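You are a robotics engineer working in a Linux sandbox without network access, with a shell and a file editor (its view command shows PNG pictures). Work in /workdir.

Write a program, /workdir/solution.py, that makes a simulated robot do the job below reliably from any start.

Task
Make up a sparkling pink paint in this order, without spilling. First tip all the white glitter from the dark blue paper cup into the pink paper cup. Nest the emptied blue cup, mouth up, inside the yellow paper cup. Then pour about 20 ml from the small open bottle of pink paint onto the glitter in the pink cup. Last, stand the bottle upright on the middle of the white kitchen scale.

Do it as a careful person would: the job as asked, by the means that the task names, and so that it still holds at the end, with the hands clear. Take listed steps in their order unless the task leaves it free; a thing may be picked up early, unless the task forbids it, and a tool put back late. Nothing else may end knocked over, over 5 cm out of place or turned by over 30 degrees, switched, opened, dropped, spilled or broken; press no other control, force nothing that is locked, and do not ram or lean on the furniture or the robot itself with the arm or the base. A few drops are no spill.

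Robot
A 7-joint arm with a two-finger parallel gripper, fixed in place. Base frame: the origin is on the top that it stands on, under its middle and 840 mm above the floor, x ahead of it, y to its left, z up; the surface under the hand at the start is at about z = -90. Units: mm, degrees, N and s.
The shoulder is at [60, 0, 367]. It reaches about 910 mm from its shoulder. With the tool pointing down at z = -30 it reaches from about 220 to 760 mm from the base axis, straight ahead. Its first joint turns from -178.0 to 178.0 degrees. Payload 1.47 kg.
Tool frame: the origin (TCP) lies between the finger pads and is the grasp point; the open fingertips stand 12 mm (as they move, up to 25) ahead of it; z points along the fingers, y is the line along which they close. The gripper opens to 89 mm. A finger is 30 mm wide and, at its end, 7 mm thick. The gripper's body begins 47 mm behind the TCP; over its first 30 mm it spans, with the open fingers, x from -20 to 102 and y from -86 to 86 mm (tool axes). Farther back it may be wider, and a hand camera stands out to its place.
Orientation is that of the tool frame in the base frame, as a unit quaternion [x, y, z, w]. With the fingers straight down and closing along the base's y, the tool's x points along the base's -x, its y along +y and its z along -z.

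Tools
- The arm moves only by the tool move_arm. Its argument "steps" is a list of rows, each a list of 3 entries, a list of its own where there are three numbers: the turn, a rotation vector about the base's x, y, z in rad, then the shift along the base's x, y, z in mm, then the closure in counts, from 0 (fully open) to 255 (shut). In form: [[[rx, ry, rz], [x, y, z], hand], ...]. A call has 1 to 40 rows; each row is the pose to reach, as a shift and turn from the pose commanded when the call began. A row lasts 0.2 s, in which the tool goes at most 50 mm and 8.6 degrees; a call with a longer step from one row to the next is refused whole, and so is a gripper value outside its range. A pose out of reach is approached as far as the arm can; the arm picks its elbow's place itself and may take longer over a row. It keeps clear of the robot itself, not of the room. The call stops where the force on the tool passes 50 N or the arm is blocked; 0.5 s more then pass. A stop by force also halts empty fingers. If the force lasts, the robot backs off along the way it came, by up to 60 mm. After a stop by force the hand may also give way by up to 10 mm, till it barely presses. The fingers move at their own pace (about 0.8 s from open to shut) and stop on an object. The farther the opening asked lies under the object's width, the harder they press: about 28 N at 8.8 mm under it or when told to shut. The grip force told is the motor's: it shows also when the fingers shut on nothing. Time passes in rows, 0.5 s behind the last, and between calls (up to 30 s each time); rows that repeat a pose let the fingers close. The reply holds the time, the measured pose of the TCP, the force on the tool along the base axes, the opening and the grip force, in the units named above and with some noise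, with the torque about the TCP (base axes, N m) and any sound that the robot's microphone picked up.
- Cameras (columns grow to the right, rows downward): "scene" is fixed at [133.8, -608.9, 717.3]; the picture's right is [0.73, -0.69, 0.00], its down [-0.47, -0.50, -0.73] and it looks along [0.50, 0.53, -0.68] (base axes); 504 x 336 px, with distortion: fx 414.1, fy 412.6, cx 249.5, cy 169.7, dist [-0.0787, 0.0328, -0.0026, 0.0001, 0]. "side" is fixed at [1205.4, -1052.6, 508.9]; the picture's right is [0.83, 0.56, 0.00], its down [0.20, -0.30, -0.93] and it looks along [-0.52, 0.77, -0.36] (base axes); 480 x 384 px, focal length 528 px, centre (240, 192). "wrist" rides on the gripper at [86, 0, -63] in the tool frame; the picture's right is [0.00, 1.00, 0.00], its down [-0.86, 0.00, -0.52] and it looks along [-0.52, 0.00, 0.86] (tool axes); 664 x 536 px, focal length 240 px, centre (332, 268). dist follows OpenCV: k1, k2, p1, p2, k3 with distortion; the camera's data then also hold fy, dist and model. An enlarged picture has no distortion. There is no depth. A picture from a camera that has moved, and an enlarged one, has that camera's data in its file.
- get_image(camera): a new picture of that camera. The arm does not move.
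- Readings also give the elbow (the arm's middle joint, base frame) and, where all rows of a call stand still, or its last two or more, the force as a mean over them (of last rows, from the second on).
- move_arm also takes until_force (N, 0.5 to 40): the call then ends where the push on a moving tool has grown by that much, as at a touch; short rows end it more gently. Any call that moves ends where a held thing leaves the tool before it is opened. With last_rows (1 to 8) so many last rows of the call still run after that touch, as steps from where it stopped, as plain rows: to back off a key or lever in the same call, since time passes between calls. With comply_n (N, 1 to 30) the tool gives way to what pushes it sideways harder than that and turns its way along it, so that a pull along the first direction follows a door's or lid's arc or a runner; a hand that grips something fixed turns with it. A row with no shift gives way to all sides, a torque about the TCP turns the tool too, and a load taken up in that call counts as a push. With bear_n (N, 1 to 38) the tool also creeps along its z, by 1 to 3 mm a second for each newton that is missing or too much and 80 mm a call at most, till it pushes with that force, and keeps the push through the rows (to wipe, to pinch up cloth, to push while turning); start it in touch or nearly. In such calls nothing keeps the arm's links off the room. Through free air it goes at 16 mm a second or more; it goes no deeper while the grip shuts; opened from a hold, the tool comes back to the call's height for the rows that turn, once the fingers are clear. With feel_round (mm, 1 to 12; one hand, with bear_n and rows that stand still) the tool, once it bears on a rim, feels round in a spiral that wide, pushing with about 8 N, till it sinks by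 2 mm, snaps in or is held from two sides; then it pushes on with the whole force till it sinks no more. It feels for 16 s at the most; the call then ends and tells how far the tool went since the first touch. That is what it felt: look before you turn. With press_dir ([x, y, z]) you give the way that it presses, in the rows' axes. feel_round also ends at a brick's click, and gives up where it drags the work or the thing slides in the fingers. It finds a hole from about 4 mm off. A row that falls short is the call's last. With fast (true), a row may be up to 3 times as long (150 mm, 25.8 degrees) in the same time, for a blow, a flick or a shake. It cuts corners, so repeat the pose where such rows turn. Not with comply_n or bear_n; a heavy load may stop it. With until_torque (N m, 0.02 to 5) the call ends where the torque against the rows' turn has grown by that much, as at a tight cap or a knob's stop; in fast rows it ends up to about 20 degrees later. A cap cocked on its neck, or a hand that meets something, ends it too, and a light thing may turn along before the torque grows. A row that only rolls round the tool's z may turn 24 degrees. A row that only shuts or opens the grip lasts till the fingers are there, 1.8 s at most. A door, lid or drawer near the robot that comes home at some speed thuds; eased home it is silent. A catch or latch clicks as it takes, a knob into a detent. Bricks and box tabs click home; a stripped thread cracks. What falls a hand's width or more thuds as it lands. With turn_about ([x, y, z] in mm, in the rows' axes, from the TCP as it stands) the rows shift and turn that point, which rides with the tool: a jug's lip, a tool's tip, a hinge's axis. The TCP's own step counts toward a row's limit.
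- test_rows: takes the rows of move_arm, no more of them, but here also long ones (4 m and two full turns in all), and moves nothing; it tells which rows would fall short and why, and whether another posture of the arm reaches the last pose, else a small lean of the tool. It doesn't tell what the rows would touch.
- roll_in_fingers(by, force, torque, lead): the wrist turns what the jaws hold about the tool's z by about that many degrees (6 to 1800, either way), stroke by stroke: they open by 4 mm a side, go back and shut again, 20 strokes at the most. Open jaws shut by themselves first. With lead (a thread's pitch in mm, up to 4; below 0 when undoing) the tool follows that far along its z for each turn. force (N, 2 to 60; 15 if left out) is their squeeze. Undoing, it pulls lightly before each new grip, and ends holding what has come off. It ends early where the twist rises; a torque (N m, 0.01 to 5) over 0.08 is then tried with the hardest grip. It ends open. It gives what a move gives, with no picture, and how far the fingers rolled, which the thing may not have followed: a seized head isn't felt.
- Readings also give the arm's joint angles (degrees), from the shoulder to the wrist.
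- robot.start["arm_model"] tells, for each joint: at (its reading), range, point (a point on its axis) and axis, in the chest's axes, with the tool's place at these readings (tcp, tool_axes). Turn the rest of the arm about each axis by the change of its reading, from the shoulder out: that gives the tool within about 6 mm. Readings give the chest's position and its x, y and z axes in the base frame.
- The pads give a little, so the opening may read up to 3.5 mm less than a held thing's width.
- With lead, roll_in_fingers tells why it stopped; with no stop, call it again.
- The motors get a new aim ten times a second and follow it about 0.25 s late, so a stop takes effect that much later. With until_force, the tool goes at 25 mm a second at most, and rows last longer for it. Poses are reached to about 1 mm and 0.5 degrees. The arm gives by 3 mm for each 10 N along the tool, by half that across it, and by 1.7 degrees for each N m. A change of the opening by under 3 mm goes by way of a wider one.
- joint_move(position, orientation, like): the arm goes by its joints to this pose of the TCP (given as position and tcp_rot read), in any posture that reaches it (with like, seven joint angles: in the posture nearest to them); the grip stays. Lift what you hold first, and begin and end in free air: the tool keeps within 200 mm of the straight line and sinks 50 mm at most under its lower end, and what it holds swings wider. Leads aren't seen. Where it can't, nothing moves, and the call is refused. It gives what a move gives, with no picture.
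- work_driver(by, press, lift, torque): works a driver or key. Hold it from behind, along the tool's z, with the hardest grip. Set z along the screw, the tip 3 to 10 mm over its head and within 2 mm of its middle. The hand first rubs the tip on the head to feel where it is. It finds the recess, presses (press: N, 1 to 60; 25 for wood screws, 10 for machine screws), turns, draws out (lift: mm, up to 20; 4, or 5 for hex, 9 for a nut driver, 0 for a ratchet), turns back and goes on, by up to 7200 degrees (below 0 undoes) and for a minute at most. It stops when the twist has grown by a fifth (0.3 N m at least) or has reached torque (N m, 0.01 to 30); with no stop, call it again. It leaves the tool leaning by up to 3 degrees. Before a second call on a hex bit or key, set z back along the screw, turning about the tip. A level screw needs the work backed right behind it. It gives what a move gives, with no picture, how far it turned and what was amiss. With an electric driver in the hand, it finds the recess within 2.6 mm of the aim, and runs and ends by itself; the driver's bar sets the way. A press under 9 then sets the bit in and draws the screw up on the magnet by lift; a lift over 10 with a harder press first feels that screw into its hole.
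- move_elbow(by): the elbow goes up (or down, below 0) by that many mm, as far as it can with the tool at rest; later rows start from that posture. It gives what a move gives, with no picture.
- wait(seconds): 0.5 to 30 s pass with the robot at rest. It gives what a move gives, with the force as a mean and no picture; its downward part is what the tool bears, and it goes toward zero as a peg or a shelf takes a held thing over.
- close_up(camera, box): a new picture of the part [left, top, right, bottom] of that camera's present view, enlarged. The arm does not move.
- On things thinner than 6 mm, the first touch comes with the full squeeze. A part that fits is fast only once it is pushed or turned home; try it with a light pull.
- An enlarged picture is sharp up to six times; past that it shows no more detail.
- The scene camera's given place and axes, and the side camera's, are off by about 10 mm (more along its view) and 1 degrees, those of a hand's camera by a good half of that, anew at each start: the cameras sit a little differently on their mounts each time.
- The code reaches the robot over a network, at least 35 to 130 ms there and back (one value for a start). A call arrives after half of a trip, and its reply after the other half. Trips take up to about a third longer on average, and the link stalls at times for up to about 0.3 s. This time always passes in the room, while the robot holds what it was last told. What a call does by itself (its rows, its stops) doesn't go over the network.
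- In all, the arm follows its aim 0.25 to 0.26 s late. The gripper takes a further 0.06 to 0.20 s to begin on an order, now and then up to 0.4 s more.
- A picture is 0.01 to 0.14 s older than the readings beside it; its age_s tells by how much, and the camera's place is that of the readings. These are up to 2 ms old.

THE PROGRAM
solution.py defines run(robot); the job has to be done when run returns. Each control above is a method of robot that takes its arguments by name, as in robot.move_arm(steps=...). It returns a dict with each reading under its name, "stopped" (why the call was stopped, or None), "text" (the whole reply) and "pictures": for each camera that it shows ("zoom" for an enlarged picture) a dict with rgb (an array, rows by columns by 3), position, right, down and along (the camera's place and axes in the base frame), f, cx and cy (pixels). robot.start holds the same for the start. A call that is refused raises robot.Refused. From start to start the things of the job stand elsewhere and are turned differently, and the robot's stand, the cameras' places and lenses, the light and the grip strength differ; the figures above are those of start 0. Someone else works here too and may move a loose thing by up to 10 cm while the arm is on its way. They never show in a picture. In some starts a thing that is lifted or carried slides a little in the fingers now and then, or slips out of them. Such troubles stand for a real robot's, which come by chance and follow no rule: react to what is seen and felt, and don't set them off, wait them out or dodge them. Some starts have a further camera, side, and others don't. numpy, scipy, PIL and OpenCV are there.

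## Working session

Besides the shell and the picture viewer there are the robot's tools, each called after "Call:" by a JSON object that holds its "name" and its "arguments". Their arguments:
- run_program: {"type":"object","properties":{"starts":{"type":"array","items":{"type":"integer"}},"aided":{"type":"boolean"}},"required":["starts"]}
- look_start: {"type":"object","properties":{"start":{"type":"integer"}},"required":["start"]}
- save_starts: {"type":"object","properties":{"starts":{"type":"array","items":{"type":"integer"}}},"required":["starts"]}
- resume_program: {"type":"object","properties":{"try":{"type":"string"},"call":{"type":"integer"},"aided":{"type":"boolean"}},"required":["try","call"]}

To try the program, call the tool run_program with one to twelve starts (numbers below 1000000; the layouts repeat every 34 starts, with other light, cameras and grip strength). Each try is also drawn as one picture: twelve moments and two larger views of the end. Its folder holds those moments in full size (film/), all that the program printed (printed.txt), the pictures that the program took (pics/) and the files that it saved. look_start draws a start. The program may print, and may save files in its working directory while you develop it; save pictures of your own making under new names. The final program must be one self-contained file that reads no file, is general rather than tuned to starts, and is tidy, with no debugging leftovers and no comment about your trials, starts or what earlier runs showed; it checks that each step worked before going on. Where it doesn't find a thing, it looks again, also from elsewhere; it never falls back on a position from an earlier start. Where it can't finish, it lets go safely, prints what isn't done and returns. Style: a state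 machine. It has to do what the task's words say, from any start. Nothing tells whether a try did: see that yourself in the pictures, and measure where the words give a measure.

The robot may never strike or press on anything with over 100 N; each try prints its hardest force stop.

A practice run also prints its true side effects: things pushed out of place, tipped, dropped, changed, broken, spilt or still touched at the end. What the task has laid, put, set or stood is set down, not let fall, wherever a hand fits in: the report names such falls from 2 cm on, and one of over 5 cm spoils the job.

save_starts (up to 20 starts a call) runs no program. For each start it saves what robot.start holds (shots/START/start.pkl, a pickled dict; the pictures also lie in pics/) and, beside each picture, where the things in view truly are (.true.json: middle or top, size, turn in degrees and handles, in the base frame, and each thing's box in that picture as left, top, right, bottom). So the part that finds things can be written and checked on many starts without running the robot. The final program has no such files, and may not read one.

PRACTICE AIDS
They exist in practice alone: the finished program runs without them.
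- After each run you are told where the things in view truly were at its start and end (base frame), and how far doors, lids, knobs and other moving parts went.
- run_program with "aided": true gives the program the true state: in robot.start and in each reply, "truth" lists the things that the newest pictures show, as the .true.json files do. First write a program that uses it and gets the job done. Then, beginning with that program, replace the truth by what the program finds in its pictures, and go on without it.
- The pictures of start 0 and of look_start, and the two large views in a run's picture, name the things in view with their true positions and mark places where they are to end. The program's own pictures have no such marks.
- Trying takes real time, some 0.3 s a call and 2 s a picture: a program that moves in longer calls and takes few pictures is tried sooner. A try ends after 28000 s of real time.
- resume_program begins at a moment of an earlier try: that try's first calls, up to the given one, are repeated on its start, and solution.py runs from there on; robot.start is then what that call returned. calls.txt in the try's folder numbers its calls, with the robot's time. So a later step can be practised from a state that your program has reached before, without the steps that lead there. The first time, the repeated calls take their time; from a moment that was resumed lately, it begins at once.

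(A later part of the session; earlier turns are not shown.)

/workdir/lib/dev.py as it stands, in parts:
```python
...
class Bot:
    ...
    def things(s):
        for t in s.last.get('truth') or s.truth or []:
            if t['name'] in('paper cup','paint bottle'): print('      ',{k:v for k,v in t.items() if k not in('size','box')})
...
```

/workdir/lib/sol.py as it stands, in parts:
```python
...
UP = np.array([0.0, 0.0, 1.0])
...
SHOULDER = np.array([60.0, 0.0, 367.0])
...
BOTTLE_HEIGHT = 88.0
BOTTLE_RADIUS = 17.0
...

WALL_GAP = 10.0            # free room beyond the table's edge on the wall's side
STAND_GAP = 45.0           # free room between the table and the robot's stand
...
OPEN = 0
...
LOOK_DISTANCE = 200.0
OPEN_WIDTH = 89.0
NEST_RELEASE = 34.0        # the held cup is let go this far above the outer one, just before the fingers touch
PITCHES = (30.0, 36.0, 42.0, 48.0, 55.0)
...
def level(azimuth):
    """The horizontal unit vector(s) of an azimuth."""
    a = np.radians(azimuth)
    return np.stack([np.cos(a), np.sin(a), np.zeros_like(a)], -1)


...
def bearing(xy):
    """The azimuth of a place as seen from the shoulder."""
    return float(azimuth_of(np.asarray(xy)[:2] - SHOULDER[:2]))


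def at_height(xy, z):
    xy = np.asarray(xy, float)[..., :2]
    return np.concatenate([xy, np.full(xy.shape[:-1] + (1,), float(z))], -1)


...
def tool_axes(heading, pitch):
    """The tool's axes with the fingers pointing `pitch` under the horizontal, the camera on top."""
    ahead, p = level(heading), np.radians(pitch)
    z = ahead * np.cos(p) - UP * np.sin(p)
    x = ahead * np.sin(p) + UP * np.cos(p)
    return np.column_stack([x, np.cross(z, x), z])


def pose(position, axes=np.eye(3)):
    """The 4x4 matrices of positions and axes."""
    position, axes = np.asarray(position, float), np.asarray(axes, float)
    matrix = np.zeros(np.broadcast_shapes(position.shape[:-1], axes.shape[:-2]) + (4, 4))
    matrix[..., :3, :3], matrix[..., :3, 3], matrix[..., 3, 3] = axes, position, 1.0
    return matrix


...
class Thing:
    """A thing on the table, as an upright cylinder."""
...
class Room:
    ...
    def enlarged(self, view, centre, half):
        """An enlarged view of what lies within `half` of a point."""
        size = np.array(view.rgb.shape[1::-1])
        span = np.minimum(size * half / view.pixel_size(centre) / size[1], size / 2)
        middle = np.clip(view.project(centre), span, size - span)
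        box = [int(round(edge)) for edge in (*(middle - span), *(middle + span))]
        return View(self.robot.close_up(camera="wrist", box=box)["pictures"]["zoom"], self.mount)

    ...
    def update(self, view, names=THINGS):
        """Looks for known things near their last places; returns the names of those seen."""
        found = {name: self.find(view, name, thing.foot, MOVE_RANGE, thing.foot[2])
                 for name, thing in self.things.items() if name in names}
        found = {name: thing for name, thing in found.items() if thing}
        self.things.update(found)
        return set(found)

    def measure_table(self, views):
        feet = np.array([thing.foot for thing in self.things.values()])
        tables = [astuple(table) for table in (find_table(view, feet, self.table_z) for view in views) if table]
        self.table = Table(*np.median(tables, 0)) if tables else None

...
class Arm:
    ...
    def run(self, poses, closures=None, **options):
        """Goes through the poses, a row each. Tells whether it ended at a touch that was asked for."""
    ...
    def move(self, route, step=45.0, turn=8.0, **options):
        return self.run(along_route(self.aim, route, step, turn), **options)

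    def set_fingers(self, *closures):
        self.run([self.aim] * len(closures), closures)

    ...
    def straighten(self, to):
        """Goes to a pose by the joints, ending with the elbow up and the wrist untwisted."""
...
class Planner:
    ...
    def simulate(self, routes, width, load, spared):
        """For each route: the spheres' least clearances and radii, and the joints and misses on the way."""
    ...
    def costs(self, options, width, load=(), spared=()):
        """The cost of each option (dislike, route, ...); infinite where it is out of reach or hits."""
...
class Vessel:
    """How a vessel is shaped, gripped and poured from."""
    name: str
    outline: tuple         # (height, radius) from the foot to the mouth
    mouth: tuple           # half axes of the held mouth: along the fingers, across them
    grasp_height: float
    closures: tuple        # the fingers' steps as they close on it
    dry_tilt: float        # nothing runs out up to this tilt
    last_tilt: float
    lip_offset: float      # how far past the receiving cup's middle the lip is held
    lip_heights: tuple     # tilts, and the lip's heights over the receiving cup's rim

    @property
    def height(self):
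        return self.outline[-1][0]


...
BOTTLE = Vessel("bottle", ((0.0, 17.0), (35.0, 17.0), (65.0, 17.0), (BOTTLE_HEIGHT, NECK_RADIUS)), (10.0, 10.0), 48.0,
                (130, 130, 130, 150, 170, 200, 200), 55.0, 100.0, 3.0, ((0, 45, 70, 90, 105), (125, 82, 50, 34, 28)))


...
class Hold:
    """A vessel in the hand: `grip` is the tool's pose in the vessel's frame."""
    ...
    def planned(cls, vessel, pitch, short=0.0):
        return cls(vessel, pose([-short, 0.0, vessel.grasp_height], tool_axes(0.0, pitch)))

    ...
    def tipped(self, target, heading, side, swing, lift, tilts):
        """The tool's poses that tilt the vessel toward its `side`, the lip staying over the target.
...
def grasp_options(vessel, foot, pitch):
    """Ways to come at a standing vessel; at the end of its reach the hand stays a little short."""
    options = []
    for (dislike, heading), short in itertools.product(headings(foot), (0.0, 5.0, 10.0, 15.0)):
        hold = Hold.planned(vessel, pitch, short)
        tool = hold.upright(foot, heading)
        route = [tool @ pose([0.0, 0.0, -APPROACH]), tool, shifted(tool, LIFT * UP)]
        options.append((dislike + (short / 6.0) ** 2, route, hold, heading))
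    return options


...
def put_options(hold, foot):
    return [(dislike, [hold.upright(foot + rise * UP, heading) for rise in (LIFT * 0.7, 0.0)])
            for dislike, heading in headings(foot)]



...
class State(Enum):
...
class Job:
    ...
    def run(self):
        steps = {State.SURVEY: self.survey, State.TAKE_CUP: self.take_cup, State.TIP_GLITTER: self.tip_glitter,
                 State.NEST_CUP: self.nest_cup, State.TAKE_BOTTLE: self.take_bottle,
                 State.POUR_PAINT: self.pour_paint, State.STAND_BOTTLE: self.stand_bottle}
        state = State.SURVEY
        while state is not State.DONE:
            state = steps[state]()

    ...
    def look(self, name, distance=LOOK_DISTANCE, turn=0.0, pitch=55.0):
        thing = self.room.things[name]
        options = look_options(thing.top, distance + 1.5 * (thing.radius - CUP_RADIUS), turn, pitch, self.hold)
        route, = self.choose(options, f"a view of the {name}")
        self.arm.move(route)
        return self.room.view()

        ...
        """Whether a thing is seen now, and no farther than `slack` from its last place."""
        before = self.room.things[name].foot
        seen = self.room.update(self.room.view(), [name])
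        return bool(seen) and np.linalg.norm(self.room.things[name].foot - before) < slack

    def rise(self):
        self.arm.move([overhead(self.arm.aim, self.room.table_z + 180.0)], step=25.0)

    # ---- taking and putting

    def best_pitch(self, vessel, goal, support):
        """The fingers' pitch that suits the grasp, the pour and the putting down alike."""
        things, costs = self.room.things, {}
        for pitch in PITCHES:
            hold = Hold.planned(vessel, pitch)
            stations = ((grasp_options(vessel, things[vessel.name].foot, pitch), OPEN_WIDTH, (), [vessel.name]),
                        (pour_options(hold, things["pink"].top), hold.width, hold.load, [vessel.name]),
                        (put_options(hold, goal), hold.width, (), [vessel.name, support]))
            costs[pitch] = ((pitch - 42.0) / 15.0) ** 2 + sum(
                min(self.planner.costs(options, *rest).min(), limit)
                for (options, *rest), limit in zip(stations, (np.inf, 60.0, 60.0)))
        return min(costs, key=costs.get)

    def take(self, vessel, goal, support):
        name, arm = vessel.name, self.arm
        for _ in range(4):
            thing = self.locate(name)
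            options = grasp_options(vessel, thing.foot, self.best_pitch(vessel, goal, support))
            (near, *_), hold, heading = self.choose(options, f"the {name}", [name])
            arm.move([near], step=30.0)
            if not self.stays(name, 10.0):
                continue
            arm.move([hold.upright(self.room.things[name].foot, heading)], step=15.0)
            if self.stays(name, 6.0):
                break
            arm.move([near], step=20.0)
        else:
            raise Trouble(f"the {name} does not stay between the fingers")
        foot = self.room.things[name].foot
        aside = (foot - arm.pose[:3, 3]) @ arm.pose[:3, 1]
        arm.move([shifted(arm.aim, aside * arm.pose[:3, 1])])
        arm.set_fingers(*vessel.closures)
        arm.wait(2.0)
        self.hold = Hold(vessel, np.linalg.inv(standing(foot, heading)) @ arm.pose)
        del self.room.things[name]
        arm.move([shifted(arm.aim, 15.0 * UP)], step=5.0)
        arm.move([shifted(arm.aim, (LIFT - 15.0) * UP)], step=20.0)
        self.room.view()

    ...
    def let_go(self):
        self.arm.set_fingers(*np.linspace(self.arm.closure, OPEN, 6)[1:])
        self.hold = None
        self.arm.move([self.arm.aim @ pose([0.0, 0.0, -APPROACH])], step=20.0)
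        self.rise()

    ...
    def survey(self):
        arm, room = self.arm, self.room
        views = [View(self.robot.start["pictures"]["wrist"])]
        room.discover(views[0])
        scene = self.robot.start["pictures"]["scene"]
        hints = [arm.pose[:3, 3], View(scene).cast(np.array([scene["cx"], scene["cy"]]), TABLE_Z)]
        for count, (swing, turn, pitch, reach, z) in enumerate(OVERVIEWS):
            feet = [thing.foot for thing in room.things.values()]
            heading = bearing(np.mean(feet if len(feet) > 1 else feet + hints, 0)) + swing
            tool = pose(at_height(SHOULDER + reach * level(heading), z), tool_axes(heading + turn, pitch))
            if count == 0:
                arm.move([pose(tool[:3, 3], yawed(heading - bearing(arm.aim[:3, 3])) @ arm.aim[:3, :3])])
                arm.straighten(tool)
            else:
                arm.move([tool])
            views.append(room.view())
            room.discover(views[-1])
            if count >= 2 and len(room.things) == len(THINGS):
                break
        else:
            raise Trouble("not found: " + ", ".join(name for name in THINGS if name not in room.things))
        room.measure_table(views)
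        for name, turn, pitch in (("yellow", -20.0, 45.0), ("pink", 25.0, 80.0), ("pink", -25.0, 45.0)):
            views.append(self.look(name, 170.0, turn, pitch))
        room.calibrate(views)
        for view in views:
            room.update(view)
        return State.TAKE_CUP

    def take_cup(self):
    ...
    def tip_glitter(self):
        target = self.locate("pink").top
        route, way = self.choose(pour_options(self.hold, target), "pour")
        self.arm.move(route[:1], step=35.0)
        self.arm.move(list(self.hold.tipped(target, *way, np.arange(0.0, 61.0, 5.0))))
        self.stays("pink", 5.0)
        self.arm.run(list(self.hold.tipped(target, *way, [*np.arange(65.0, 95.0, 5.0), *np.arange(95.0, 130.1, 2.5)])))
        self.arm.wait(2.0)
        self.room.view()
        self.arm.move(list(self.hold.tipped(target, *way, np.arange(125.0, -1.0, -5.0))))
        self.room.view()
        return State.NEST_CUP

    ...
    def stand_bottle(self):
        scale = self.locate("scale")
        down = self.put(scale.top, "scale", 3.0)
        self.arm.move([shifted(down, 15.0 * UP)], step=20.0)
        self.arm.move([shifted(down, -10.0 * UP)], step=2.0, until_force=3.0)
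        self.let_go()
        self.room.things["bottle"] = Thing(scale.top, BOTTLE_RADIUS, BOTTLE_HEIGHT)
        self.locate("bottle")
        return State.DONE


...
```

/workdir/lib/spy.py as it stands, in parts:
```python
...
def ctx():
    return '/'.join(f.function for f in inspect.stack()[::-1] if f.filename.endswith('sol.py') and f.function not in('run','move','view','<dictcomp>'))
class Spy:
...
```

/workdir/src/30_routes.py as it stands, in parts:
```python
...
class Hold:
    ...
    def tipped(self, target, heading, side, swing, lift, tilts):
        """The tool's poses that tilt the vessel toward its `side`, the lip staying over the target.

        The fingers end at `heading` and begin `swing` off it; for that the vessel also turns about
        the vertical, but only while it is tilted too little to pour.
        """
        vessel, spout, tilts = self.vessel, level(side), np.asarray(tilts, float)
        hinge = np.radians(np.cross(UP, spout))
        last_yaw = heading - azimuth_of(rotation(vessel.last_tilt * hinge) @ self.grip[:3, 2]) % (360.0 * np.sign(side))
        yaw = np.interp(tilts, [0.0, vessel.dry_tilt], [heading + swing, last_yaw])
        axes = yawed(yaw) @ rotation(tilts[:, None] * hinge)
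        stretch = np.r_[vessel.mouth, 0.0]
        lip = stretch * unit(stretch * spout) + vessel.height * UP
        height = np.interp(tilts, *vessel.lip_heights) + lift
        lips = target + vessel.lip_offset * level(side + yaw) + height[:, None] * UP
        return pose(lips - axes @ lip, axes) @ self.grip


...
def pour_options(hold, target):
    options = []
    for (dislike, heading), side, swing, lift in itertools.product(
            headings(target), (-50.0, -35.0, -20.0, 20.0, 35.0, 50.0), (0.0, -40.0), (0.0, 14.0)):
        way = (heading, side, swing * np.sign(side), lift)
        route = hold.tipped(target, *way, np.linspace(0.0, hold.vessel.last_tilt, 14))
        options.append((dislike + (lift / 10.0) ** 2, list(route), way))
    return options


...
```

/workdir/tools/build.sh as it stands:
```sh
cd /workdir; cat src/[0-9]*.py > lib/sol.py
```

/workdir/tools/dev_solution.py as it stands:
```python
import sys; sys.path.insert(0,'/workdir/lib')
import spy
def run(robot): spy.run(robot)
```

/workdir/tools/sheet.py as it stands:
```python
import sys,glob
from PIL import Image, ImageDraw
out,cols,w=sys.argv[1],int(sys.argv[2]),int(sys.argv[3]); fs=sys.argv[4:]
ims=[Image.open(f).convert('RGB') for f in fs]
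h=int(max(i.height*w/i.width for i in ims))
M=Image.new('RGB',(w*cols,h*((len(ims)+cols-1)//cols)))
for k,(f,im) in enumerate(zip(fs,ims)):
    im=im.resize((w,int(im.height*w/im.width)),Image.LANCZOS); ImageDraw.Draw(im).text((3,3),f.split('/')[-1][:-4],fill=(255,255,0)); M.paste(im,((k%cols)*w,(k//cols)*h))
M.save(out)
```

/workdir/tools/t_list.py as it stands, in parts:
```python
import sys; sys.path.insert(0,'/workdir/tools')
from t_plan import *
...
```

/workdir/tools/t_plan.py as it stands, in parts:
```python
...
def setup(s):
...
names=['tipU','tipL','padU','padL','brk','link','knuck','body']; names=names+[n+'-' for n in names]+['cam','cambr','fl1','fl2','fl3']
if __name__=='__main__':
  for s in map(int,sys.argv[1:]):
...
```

```bash
cd /workdir; sed -i 's/ % (360.0 \* np.sign(side))//; s/(0.0, -40.0), (0.0, 14.0)/(0.0, 40.0), (0.0, 14.0)/' src/30_routes.py; sh tools/build.sh; export OMP_NUM_THREADS=1; (python tools/t_plan.py 0 1 2 3 4 5 6 7 8 9 10 11 > /tmp/a.txt 2>&1 &  python tools/t_plan.py 12 13 14 15 16 17 18 19 20 21 22 23 > /tmp/b.txt 2>&1; wait); cat /tmp/a.txt /tmp/b.txt | grep -v "^[0-9]"
```

```text
   blue   | 24: inf 0.2(30,-20,-40,0,w-) 0.2 | 30: inf 0.1(15,-20,-40,0,cam) 0.0 | 36: inf 0.3(15,-20,-40,0,fl3) 0.0 | 42: 12.5 1.1(45,-20,-40,0,fl3) 0.0 | 50: 9.0 3.7(45,-20,-40,0,cam) 0.0 3s
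   bottle | 36: 3.4 0.5(-30,20,0,0,tipU-) 7.7 | 42: 0.6 0.4(-15,20,0,0,cam) 1.6 | 50: 0.0 1.7(15,-35,-0,0,cam) 0.6 2s
   blue   | 24: 0.4 0.2(-30,35,40,0,tipU-) 0.0 | 30: 0.4 0.2(-30,35,40,0,link-) 0.0 | 36: 0.4 0.2(30,-35,-40,0,link) 0.0 | 42: 0.4 0.7(-30,20,40,0,cam) 0.0 | 50: 0.0 2.4(-30,35,40,14,cam) 0.0 3s
   bottle | 36: 1.3 0.3(-15,20,0,0,tipU-) 5.7 | 42: 1.5 0.3(-15,20,40,0,cam) 1.0 | 50: 2.3 1.5(30,-35,-0,0,cam) 0.6 2s
   blue   | 24: 0.0 0.3(-30,20,0,0,cam) 0.4 | 30: 0.0 0.2(30,-35,-40,0,link) 0.2 | 36: 0.0 0.2(30,-20,-40,0,cam) 0.0 | 42: 0.0 0.8(30,-35,-40,0,cam) 0.0 | 50: 0.0 2.4(30,-35,-40,14,cam) 0.0 3s
   bottle | 36: 0.2 0.5(-30,20,40,0,tipU-) 1.2 | 42: 0.2 0.3(15,-20,-40,0,cam) 1.3 | 50: 0.0 1.4(-15,35,0,0,cam) 0.6 2s
   blue   | 24: inf 0.2(30,-35,-40,0,tipU) 0.4 | 30: 4.0 0.2(30,-35,-40,0,link) 0.4 | 36: 0.5 0.2(30,-35,-40,0,link) 0.3 | 42: 0.0 0.7(30,-20,-40,0,cam) 0.0 | 50: 0.0 2.4(30,-35,-40,14,cam) 0.0 3s
   bottle | 36: 3.7 0.3(15,-20,-0,0,tipU) 1.4 | 42: 1.9 0.3(15,-20,-40,0,cam) 1.6 | 50: 0.4 1.5(-30,35,0,0,cam) 0.4 2s
   blue   | 24: 0.2 0.4(45,35,0,0,tipU-) 0.0 | 30: 0.2 0.8(-15,20,40,0,w+) 0.0 | 36: 0.0 0.1(-15,20,40,0,cam) 0.0 | 42: 0.0 0.7(-30,20,40,0,cam) 0.0 | 50: 0.0 2.5(-30,20,40,14,cam) 0.0 3s
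   bottle | 36: 0.4 0.3(-15,20,40,0,tipU-) 0.6 | 42: 0.4 0.4(-30,20,40,0,cam) 0.6 | 50: 0.1 1.4(15,-35,-0,0,cam) 0.6 2s
   blue   | 24: 1.1 0.5(-15,20,0,0,w-) 0.0 | 30: 0.4 0.4(-45,20,40,0,cam) 0.0 | 36: 0.4 1.0(75,-20,-40,0,cam) 0.0 | 42: 0.4 1.8(75,-20,-40,0,cam) 0.0 | 50: 0.0 3.5(75,-20,-40,14,cam) 0.0 3s
   bottle | 36: inf 0.3(15,-20,-40,0,tipU) 1.0 | 42: inf 0.4(-30,20,40,0,cam) 1.1 | 50: 3.8 1.7(45,-35,-40,0,cam) 0.4 2s
   blue   | 24: 0.0 0.2(15,-35,-40,0,tipU) 0.0 | 30: 0.0 0.1(15,-35,-0,0,fa) 0.0 | 36: 0.0 0.2(30,-20,-0,0,cam) 0.0 | 42: 0.0 0.9(45,-20,-40,0,cam) 0.0 | 50: 0.0 2.4(30,-35,-40,14,cam) 0.0 2s
   bottle | 36: 0.0 0.3(15,-20,-40,0,tipU) 1.0 | 42: 0.0 0.4(-15,20,0,0,cam) 1.0 | 50: 0.0 1.5(-15,35,0,0,cam) 1.0 1s
   blue   | 24: 0.0 0.2(30,-35,-40,0,tipU) 0.0 | 30: 0.0 0.2(-30,35,40,0,link-) 0.0 | 36: 0.0 0.2(-30,20,40,0,cam) 0.0 | 42: 0.0 0.7(30,-20,-40,0,cam) 0.0 | 50: 0.0 2.4(-30,35,40,14,cam) 0.0 3s
   bottle | 36: 2.8 0.3(15,-20,-0,0,tipU) 0.6 | 42: 1.8 0.3(-15,20,40,0,cam) 0.6 | 50: 5.9 1.5(-30,35,0,0,cam) 0.6 2s
   blue   | 24: 0.0 0.4(-45,20,0,0,w-) 1.0 | 30: 0.0 0.4(-30,20,0,0,cam) 1.0 | 36: 0.0 0.4(-45,20,40,0,cam) 0.6 | 42: 0.0 0.9(-45,20,40,0,cam) 0.6 | 50: 0.0 3.3(75,-20,-40,14,cam) 0.6 3s
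   bottle | 36: 0.4 0.3(15,-20,-40,0,tipU) 0.6 | 42: 0.4 0.4(-15,20,0,0,cam) 0.7 | 50: 1.8 1.4(15,-35,-0,0,cam) 0.6 2s
   blue   | 24: inf 0.3(-15,20,40,0,cam) inf | 30: inf 0.6(-15,20,40,0,cam) inf | 36: 6.6 1.0(60,-35,-40,0,fa) inf | 42: 3.2 1.5(75,-20,-40,0,cam) inf | 50: 6.5 3.3(75,-20,-40,14,cam) inf 3s
   bottle | 36: 0.4 0.5(-15,20,40,0,tipU-) 9.1 | 42: 0.4 0.4(-30,20,40,0,cam) 1.5 | 50: 0.1 1.5(30,-35,-0,0,cam) 0.6 2s
   blue   | 24: 1.7 0.2(-30,20,40,0,cam) 0.4 | 30: 0.3 0.2(-30,35,40,0,link-) 0.2 | 36: 0.0 0.2(30,-35,-40,0,link) 0.1 | 42: 0.0 0.8(-30,35,40,0,cam) 0.0 | 50: 0.0 2.4(-30,35,40,14,cam) 0.0 3s
   bottle | 36: 0.0 0.5(30,-20,-0,0,tipU) 3.7 | 42: 0.0 0.4(-30,20,40,0,cam) 2.2 | 50: 0.0 1.5(30,-35,-0,0,cam) 0.6 2s
   blue   | 24: inf 0.3(-30,35,40,0,tipU-) 0.0 | 30: inf 0.3(-30,35,40,0,cambr) 0.0 | 36: 3.2 0.4(-30,20,40,0,cambr) 0.0 | 42: 3.0 0.9(45,-20,-40,0,cam) 0.0 | 50: 3.1 2.5(30,-35,-40,14,cam) 0.0 3s
   bottle | 36: 0.0 0.7(-45,20,40,0,tipU-) 1.1 | 42: 0.0 0.4(-30,20,40,0,cam) 0.7 | 50: 0.0 1.4(15,35,0,0,cam) 0.4 2s
   blue   | 24: 2.4 0.2(-30,20,40,0,w-) 0.4 | 30: 0.0 0.2(-30,35,40,0,link-) 0.4 | 36: 0.0 0.2(-30,35,40,0,link-) 0.2 | 42: 0.0 0.7(-30,20,40,0,cam) 0.0 | 50: 0.0 2.5(-30,20,40,14,cam) 0.0 3s
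   bottle | 36: 0.4 0.5(-30,20,0,0,tipU-) 1.1 | 42: 0.4 0.4(-30,20,40,0,cam) 1.1 | 50: 0.1 1.5(30,-35,-0,0,cam) 0.4 2s
   blue   | 24: 4.1 0.2(30,-35,-40,0,cam) 0.0 | 30: 0.7 0.4(-45,20,40,0,cam) 0.0 | 36: 0.2 0.6(-60,20,40,0,cam) 0.0 | 42: 0.0 1.2(-60,20,40,0,cam) 0.0 | 50: 0.0 3.4(-60,20,40,14,elb) 0.0 3s
   bottle | 36: 0.1 0.3(15,-20,-0,0,tipU) 1.4 | 42: 0.0 0.3(-15,20,40,0,cam) 0.7 | 50: 0.0 1.5(-30,35,0,0,cam) 0.2 2s
   blue   | 24: 2.1 0.2(-30,35,40,0,tipU-) 0.0 | 30: 0.6 0.2(-30,35,40,0,link-) 0.0 | 36: 0.6 0.2(-30,35,40,0,link-) 0.0 | 42: 0.4 0.7(30,-20,-40,0,cam) 0.0 | 50: 0.0 2.4(-30,35,40,14,cam) 0.0 3s
   bottle | 36: 0.2 0.3(-15,20,0,0,tipU-) 1.0 | 42: 0.0 0.3(-15,20,40,0,cam) 1.1 | 50: 0.0 1.5(30,-35,-0,0,cam) 0.6 2s
   blue   | 24: 2.2 0.5(45,-20,-0,0,w+) 0.4 | 30: 0.0 0.9(30,-20,-40,0,cam) 0.4 | 36: 0.0 2.4(45,-20,-40,14,cam) 0.2 | 42: 0.0 3.4(30,-20,-40,14,cam) 0.0 | 50: 0.0 7.3(45,-20,-40,14,cam) 0.0 3s
   bottle | 36: 0.4 0.5(15,-20,-0,0,tipU) 0.6 | 42: 0.7 0.4(30,-20,-40,0,cam) 0.8 | 50: 0.4 1.7(45,-35,-40,0,cam) 0.0 1s
   blue   | 24: 2.5 0.1(-15,20,40,0,cam) 0.0 | 30: 0.0 0.0(-15,20,40,0,cam) 0.0 | 36: 0.0 0.2(30,-20,-0,0,cam) 0.0 | 42: 0.0 0.7(-30,20,40,0,cam) 0.0 | 50: 0.0 2.4(30,-35,-40,14,cam) 0.0 2s
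   bottle | 36: 0.6 0.5(-30,20,0,0,tipU-) 1.0 | 42: 0.6 0.3(15,-20,-0,0,cam) 1.0 | 50: 0.6 1.5(30,-35,-0,0,cam) 1.0 2s
   blue   | 24: 2.9 0.2(-30,20,0,0,cam) 0.1 | 30: 2.0 0.2(-30,35,40,0,cam) 0.0 | 36: 1.9 0.2(30,-35,-40,0,link) 0.0 | 42: 0.5 0.7(30,-20,-40,0,cam) 0.0 | 50: 0.0 2.4(-30,35,40,14,cam) 0.0 3s
   bottle | 36: 0.0 0.3(-15,20,0,0,tipU-) 1.2 | 42: 0.0 0.3(-15,20,40,0,cam) 1.3 | 50: 0.0 1.5(30,-35,-0,0,cam) 0.4 2s
   blue   | 24: 0.0 0.2(-30,35,40,0,tipU-) 0.4 | 30: 0.0 0.2(-30,35,40,0,link-) 0.2 | 36: 0.0 0.2(-30,35,40,0,link-) 0.2 | 42: 0.0 0.7(-30,20,40,0,cam) 0.2 | 50: 0.0 2.5(-30,20,40,14,cam) 0.0 3s
   bottle | 36: 0.5 0.3(-15,20,0,0,tipU-) inf | 42: 0.2 0.4(-30,20,40,0,cam) 3.8 | 50: 0.0 1.5(30,-35,-0,0,cam) 1.2 2s
   blue   | 24: 0.7 0.2(30,-35,-40,0,tipU) 0.2 | 30: 0.0 0.4(45,-35,-40,0,link) 0.0 | 36: 0.0 0.2(30,-35,-40,0,link) 0.0 | 42: 0.0 0.7(-30,20,40,0,cam) 0.0 | 50: 0.0 2.4(30,-35,-40,14,cam) 0.0 3s
   bottle | 36: 6.5 0.3(-15,20,0,0,tipU-) 1.0 | 42: 3.1 0.3(-15,20,40,0,cam) 1.1 | 50: 3.1 1.5(30,-35,-0,0,cam) 0.4 2s
   blue   | 24: 2.1 0.2(-30,20,0,0,tipU-) 0.0 | 30: 1.0 0.2(-30,35,40,0,link-) 0.0 | 36: 0.0 0.2(30,-35,-40,0,link) 0.0 | 42: 0.0 0.8(-30,35,40,0,cam) 0.0 | 50: 0.0 2.4(-30,35,40,14,cam) 0.0 3s
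   bottle | 36: 0.4 0.5(-30,20,40,0,tipU-) 0.8 | 42: 0.4 0.3(-15,20,40,0,cam) 0.6 | 50: 0.2 1.5(-15,35,0,0,cam) 0.4 2s
   blue   | 24: inf 0.3(-15,20,0,0,w-) 0.2 | 30: 8.2 0.6(30,-20,-40,0,cam) 0.2 | 36: 1.8 0.5(45,-20,-0,0,cam) 0.2 | 42: 0.0 1.2(60,-20,-40,0,cam) 0.2 | 50: 0.0 2.7(45,-20,-40,14,cam) 0.2 3s
   bottle | 36: 0.4 0.7(-45,20,40,0,tipU-) 7.2 | 42: 0.0 0.4(-15,20,0,0,cam) 1.2 | 50: 0.0 1.7(45,-35,-0,0,cam) 0.6 2s
   blue   | 24: inf 0.2(-30,20,0,0,tipU-) 0.0 | 30: inf 0.2(-30,35,40,0,link-) 0.0 | 36: inf 0.2(-30,20,40,0,cam) 0.0 | 42: 4.2 0.8(30,-35,-40,0,cam) 0.0 | 50: 2.0 2.4(30,-35,-40,14,cam) 0.0 3s
   bottle | 36: 0.4 0.5(0,20,40,0,tipU-) 1.2 | 42: 0.4 0.3(-15,20,40,0,cam) 1.3 | 50: 0.2 1.5(-15,35,0,0,cam) 0.7 2s
   blue   | 24: inf 0.2(30,-20,-40,0,tipU) 0.4 | 30: 6.8 0.3(30,-20,-40,0,cam) 0.4 | 36: 3.1 0.4(45,-20,-40,0,cam) 0.0 | 42: 1.1 0.7(30,-20,-40,0,fl3) 0.0 | 50: 3.0 2.7(45,-20,-40,14,cam) 0.0 3s
   bottle | 36: 1.0 0.5(30,-20,-0,0,tipU) 1.0 | 42: 1.0 0.4(30,-20,-40,0,cam) 0.8 | 50: 1.0 1.5(30,-35,-0,0,cam) 0.6 2s
```

```bash
cd /workdir; cat > tools/t_why.py <<'EOF'
import sys; sys.path.insert(0,'/workdir/tools')
from t_plan import *
def why(P,opts,w,load,sp,n=12):
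    cl,ra,jo,mi=P.simulate([o[1] for o in opts],w,load,sp); nm=names+['load']*len(load)+['w+','w-','fa','fa2','elb']; c=P.costs(opts,w,load,sp)
    lo,hi=np.degrees(P.kinematics.limits.T)
    for k in range(len(opts))[::max(1,len(opts)//n)]:
        sl=np.minimum(jo[:,k]-lo,hi-jo[:,k]).min(0)
        print('   ',k,'%.1f'%c[k],nm[cl[k].argmin()],'%.0f'%cl[k].min(),'slack j%d %.0f'%(sl.argmin()+1,sl.min()),'miss %.1f'%mi[:,k].max(),'speed %.0f'%np.abs(np.diff(jo[:,k],axis=0)).max())
if __name__=='__main__':
    arm,room,P=setup(9); print({n:t.foot for n,t in room.things.items()},room.table)
    h=S.Hold.planned(S.CUP,42); why(P,S.put_options(h,room.things['yellow'].foot+35*S.UP),h.width,(),['blue','yellow'])
    arm,room,P=setup(0); why(P,S.grasp_options(S.CUP,room.things['blue'].foot,42)[16:28],89,(),['blue'])
    arm,room,P=setup(5); print({n:t.foot for n,t in room.things.items()},room.table); why(P,S.grasp_options(S.BOTTLE,room.things['bottle'].foot,42),89,(),['blue','bottle'],11)
EOF
python tools/t_why.py; python tools/sheet.py view/s.png 2 700 shots/9/pics/*scene*.png shots/9/pics/*wrist*.png
```

```text
{'blue': array([ 812., -338.,  -90.]), 'pink': array([632., -32., -90.]), 'yellow': array([482., 180., -90.]), 'bottle': array([ 464., -380.,  -90.]), 'scale': array([458., -54., -90.])} Table(heading=np.float64(0.23921488820876036), near=np.float64(355.0), left=np.float64(198.0), right=np.float64(-510.0))
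    0 inf w+ -226 slack j6 34 miss 0.0 speed 17
    1 inf w+ -191 slack j6 40 miss 0.0 speed 12
    2 inf w+ -136 slack j6 39 miss 0.0 speed 9
    3 inf w+ -72 slack j6 31 miss 0.0 speed 9
    4 inf knuck- -41 slack j6 25 miss 0.0 speed 10
    5 inf knuck- -25 slack j6 25 miss 0.0 speed 10
    6 inf tipU- -12 slack j4 29 miss 0.0 speed 10
    7 inf tipU- -10 slack j4 35 miss 0.0 speed 9
    8 inf tipU- -6 slack j4 40 miss 0.0 speed 12
    9 inf cam -3 slack j4 42 miss 0.0 speed 19
    10 inf cam -3 slack j5 42 miss 0.0 speed 23
    0 inf body- 15 slack j2 18 miss 171.0 speed 17
    1 inf body- 13 slack j4 -12 miss 37.4 speed 42
    2 inf body- 11 slack j2 9 miss 4.2 speed 34
    3 inf body- 10 slack j2 13 miss 3.2 speed 26
    4 inf knuck- 17 slack j2 25 miss 188.2 speed 17
    5 inf elb -5 slack j4 -14 miss 14.2 speed 47
    6 inf knuck- 10 slack j2 15 miss 2.9 speed 32
    7 12.5 knuck- 7 slack j2 19 miss 0.2 speed 26
    8 inf knuck- 14 slack j2 16 miss 145.5 speed 17
    9 inf knuck- 13 slack j4 -12 miss 36.8 speed 33
    10 inf knuck- 12 slack j4 -14 miss 7.6 speed 34
    11 inf knuck- 11 slack j2 12 miss 4.0 speed 26
{'blue': array([ 492., -372.,  -90.]), 'pink': array([ 624., -118.,  -90.]), 'yellow': array([ 716., -226.,  -90.]), 'bottle': array([ 766., -310.,  -90.]), 'scale': array([ 467., -117.,  -90.])} Table(heading=np.float64(-0.4592987154161037), near=np.float64(364.0), left=np.float64(218.0), right=np.float64(-506.0))
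    0 inf elb -25 slack j2 5 miss 373.7 speed 39
    4 inf elb -11 slack j2 3 miss 207.9 speed 33
    8 inf body 2 slack j2 4 miss 0.4 speed 28
    12 inf body- 2 slack j2 9 miss 0.3 speed 24
    16 inf body- 2 slack j2 24 miss 0.0 speed 16
    20 inf padL- -1 slack j2 29 miss 0.0 speed 16
    24 inf link- -7 slack j2 24 miss 0.0 speed 16
    28 inf link- -13 slack j2 9 miss 0.2 speed 24
    32 inf link- -8 slack j2 4 miss 0.4 speed 28
    36 inf link- 4 slack j2 2 miss 207.5 speed 33
    40 inf tipU- 11 slack j2 4 miss 345.3 speed 36
```

View /workdir/view/s.png

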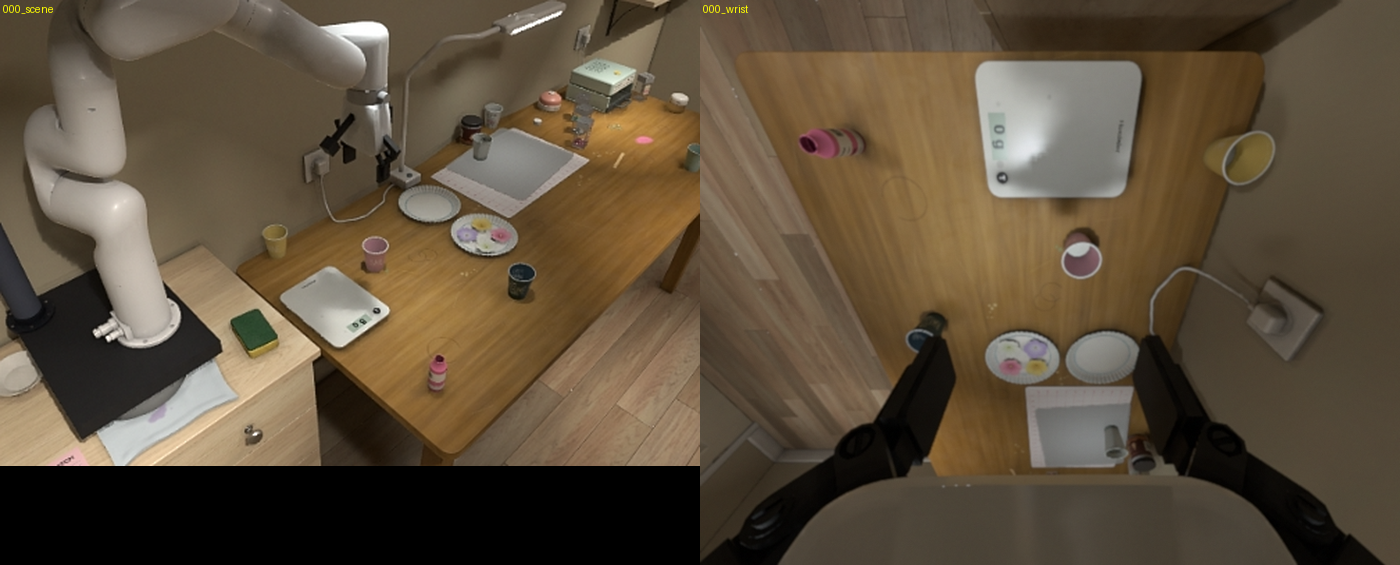

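```bash
cd /workdir; python - <<'EOF'
h=open('src/00_head.py').read()
h=h.replace("WALL_GAP = 10.0 ","WALL_GAP = 28.0 ").replace("OPEN_WIDTH = 89.0\n","")
open('src/00_head.py','w').write(h)
r=open('src/30_routes.py').read()
r=r.replace("    closures: tuple        # the fingers' steps as they close on it","    opening: tuple         # the closure with which the hand comes at it, and the width then\n    closures: tuple        # the fingers' steps as they close on it")
r=r.replace("64.0,\n             (72,","64.0,\n             (OPEN, 89.0), (72,").replace("48.0,\n                (130, 130, 130, 150,","48.0,\n                (80, 61.0), (130, 130, 150,")
r=r.replace("(0.0, 5.0, 10.0, 15.0)","(0.0, 5.0, 10.0, 14.0, 18.0)")
open('src/30_routes.py','w').write(r)
j=open('src/40_job.py').read()
j=j.replace("pitch), OPEN_WIDTH, ()","pitch), vessel.opening[1], ()")
j=j.replace('''        name, arm = vessel.name, self.arm
        for _ in range(4):
''','''        name, arm = vessel.name, self.arm
        self.reset_posture()
        arm.set_fingers(vessel.opening[0])
        for _ in range(4):
''')
j=j.replace('''    # ---- taking and putting
''','''    def reset_posture(self):
        """Untwists the arm, high over the middle of the things."""
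        heading = bearing(np.mean([thing.foot for thing in self.room.things.values()], 0))
        tool = pose(at_height(SHOULDER + 560.0 * level(heading), 170.0), tool_axes(heading, 45.0))
        self.arm.move([pose(tool[:3, 3], self.arm.aim[:3, :3])])
        self.arm.straighten(tool)

    # ---- taking and putting
''')
j=j.replace('''                arm.straighten(tool)
            else:
                arm.move([tool])
''','''            arm.straighten(tool)
''')
j=j.replace('''            room.update(view)
        return State.TAKE_CUP''','''            room.update(view)
        room.measure_table(views[:-3])
        return State.TAKE_CUP''')
j=j.replace("self.arm.run(list(self.hold.tipped(target, *way, [*np.arange(65.0, 95.0, 5.0), *np.arange(95.0, 130.1, 2.5)])))","self.arm.move(list(self.hold.tipped(target, *way, [*np.arange(65.0, 95.0, 5.0), *np.arange(95.0, 130.1, 2.5)])))")
j=j.replace("self.arm.set_fingers(*np.linspace(self.arm.closure, OPEN, 6)[1:])","self.arm.set_fingers(*np.linspace(self.arm.closure, self.hold.vessel.opening[0], 5)[1:])")
j=j.replace('''        self.room.things["bottle"] = Thing(scale.top, BOTTLE_RADIUS, BOTTLE_HEIGHT)
''','''        self.room.things["bottle"] = Thing(scale.top, BOTTLE_RADIUS, BOTTLE_HEIGHT)
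        self.room.enlarged(self.look("scale"), scale.top, 130.0)
        self.room.enlarged(self.look("pink", 150.0), self.room.things["pink"].top - 20 * UP, 50.0)
''')
open('src/40_job.py','w').write(j)
s=open('lib/spy.py').read()
s=s.replace('''    return '/'.join(f.function for f in inspect.stack()[::-1] if f.filename.endswith('sol.py') and f.function not in('run','move','view','<dictcomp>'))''','''    f=sys._getframe(); out=[]
    while f:
        if f.f_code.co_filename.endswith('sol.py') and f.f_code.co_name not in('run','move','view','<dictcomp>','<genexpr>'): out.append(f.f_code.co_name)
        f=f.f_back
    return '/'.join(out[::-1])''')
open('lib/spy.py','w').write(s)
EOF
sh tools/build.sh; cp tools/dev_solution.py solution.py
```

```text
(no output)
```

Call:
{"name": "run_program", "arguments": {"starts": [6,0,9,5], "aided": true}}

```text
start 6: the program ran to its end; ended at 165 s after 114 calls; force stops 0; side effects: none; picture: runs/011_start6/film.png
truly, at the start (base frame, mm): paper cup middle [723.0, -168.0, -54.0], turned -56.0 degrees; paper cup middle [626.0, -12.0, -54.0], turned 163.0 degrees; paper cup middle [620.0, 110.0, -54.0], turned -134.0 degrees; paint bottle middle [609.0, -305.0, -46.0], turned 27.0 degrees; kitchen scale pan top [408.0, 28.0, -72.0], turned 0.0 degrees
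truly, at the end (base frame, mm): paper cup middle [620.0, 110.0, -30.0], turned -21.0 degrees; paper cup middle [626.0, -12.0, -54.0], turned 163.0 degrees; paper cup middle [620.0, 110.0, -54.0], turned -134.0 degrees; paint bottle middle [408.0, 26.0, -28.0], turned 136.0 degrees; kitchen scale pan top [408.0, 28.0, -72.0], turned 0.0 degrees; kitchen scale middle [408.0, 10.0, -81.0], turned 0.0 degrees; sponge middle [180.0, 10.0, 16.0]; kitchen scale tare button middle [463.0, -76.0, -71.0], slid to -0.0 (shut 0.0, open 2.0); lamp plug middle [630.0, 338.0, 70.0], turned 0.0 degrees; lamp cord middle [713.0, 275.0, -65.0]; cotton rag middle [-36.0, 44.0, 3.0], its own corners [[-167.0, -81.0, 3.0], [71.0, -89.0, 4.0], [83.0, 152.0, 3.0], [-153.0, 162.0, 5.0]], 100% lying open
truly, parts that move: kitchen scale tare button slides from 0 (shut) to 2 (open) mm: -0 at the start, -0 to -0 on the way, -0 at the end; lamp button slides from 0 (shut) to 3 (open) mm: -0 at the start, -0 to -0 on the way, -0 at the end
EXC Trouble('the bottle is not to be found')

start 0: the program ran to its end; ended at 158 s after 98 calls; force stops 0; side effects: none; picture: runs/011_start0/film.png
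truly, at the start (base frame, mm): paper cup middle [785.0, -399.0, -54.0], turned -55.0 degrees; paper cup middle [606.0, -218.0, -54.0], turned 152.0 degrees; paper cup middle [623.0, 97.0, -54.0], turned 125.0 degrees; paint bottle middle [746.0, -278.0, -46.0], turned 176.0 degrees; kitchen scale pan top [458.0, -64.0, -72.0], turned 0.0 degrees; sponge middle [230.0, -90.0, 16.0]; kitchen scale middle [458.0, -82.0, -81.0], turned 0.0 degrees; kitchen scale tare button middle [513.0, -168.0, -71.0], slid to -0.0 (shut 0.0, open 2.0)
truly, at the end (base frame, mm): paper cup middle [624.0, 97.0, -27.0], turned -19.0 degrees; paper cup middle [606.0, -218.0, -54.0], turned 152.0 degrees; paper cup middle [624.0, 97.0, -54.0], turned 124.0 degrees; paint bottle middle [456.0, -64.0, -28.0], turned -111.0 degrees; kitchen scale pan top [458.0, -64.0, -72.0], turned 0.0 degrees; sponge middle [230.0, -90.0, 16.0]; kitchen scale middle [458.0, -82.0, -81.0], turned 0.0 degrees; kitchen scale tare button middle [513.0, -168.0, -71.0], slid to -0.0 (shut 0.0, open 2.0); cotton rag middle [14.0, -56.0, 3.0], its own corners [[-117.0, -181.0, 3.0], [121.0, -189.0, 4.0], [133.0, 52.0, 3.0], [-103.0, 62.0, 5.0]], 100% lying open
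truly, parts that move: kitchen scale tare button slides from 0 (shut) to 2 (open) mm: -0 at the start, -0 to -0 on the way, -0 at the end; lamp button slides from 0 (shut) to 3 (open) mm: -0 at the start, -0 to -0 on the way, -0 at the end; top supply chest drawer slides from 0 (shut) to 343 (open) mm: 0 at the start, 0 to 0 on the way, 0 at the end

start 9: the program ran to its end; ended at 49 s after 26 calls; force stops 0; side effects: blue cup broken; blue cup is still touched; picture: runs/011_start9/film.png
truly, at the start (base frame, mm): paper cup middle [812.0, -338.0, -54.0], turned -123.0 degrees; paper cup middle [632.0, -32.0, -54.0], turned -22.0 degrees; paper cup middle [482.0, 180.0, -54.0], turned -64.0 degrees; paint bottle middle [464.0, -380.0, -46.0], turned 117.0 degrees; kitchen scale pan top [458.0, -54.0, -72.0], turned 0.0 degrees; kitchen scale tare button middle [513.0, -158.0, -71.0], slid to -0.0 (shut 0.0, open 2.0); kitchen scale middle [458.0, -72.0, -81.0], turned 0.0 degrees; lamp plug middle [680.0, 238.0, 70.0], turned 0.0 degrees; sponge middle [230.0, -90.0, 16.0]
truly, at the end (base frame, mm): paper cup middle [814.0, -341.0, -52.0], turned -124.0 degrees; paper cup middle [632.0, -32.0, -54.0], turned -22.0 degrees; paper cup middle [482.0, 180.0, -54.0], turned -64.0 degrees; paint bottle middle [464.0, -380.0, -46.0], turned 117.0 degrees; kitchen scale pan top [458.0, -54.0, -72.0], turned 0.0 degrees; fabric blossom middle [896.0, -181.0, -84.0], turned 0.0 degrees; fabric blossom middle [962.0, -182.0, -84.0], turned 25.0 degrees; paper plate middle [928.0, -150.0, -82.0], turned 0.0 degrees; fabric blossom middle [897.0, -118.0, -84.0], turned 50.0 degrees; fabric blossom middle [961.0, -117.0, -84.0], turned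 75.0 degrees; kitchen scale tare button middle [513.0, -158.0, -71.0], slid to -0.0 (shut 0.0, open 2.0); paper plate middle [928.0, 45.0, -82.0], turned 0.0 degrees; kitchen scale middle [458.0, -72.0, -81.0], turned 0.0 degrees
truly, parts that move: kitchen scale tare button slides from 0 (shut) to 2 (open) mm: -0 at the start, -0 to -0 on the way, -0 at the end
EXC Trouble('stopped in row 1: the held thing left the tool; the commanded pose is now the measured one')

start 5: the program ran to its end; ended at 174 s after 114 calls; force stops 0; side effects: none; picture: runs/011_start5/film.png
truly, at the start (base frame, mm): paper cup middle [492.0, -372.0, -54.0], turned -165.0 degrees; paper cup middle [624.0, -118.0, -54.0], turned 153.0 degrees; paper cup middle [716.0, -226.0, -54.0], turned 17.0 degrees; paint bottle middle [766.0, -310.0, -46.0], turned 119.0 degrees; kitchen scale pan top [467.0, -117.0, -72.0], turned 0.0 degrees; sponge middle [180.0, -90.0, 16.0]
truly, at the end (base frame, mm): paper cup middle [723.0, -229.0, -31.0], turned -121.0 degrees; paper cup middle [624.0, -118.0, -54.0], turned 153.0 degrees; paper cup middle [723.0, -229.0, -54.0], turned 14.0 degrees; paint bottle middle [464.0, -119.0, -28.0], turned 157.0 degrees; kitchen scale pan top [467.0, -117.0, -72.0], turned 0.0 degrees; kitchen scale middle [467.0, -135.0, -81.0], turned 0.0 degrees; sponge middle [180.0, -90.0, 16.0]; kitchen scale tare button middle [522.0, -221.0, -71.0], slid to -0.0 (shut 0.0, open 2.0); cotton rag middle [-36.0, -56.0, 3.0], its own corners [[-167.0, -181.0, 3.0], [71.0, -189.0, 4.0], [83.0, 52.0, 3.0], [-153.0, 62.0, 5.0]], 100% lying open; lamp plug middle [630.0, 238.0, 70.0], turned 0.0 degrees
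truly, parts that move: kitchen scale tare button slides from 0 (shut) to 2 (open) mm: -0 at the start, -0 to -0 on the way, -0 at the end; lamp button slides from 0 (shut) to 3 (open) mm: -0 at the start, -0 to -0 on the way, -0 at the end
EXC Trouble('the bottle is not to be found')
```

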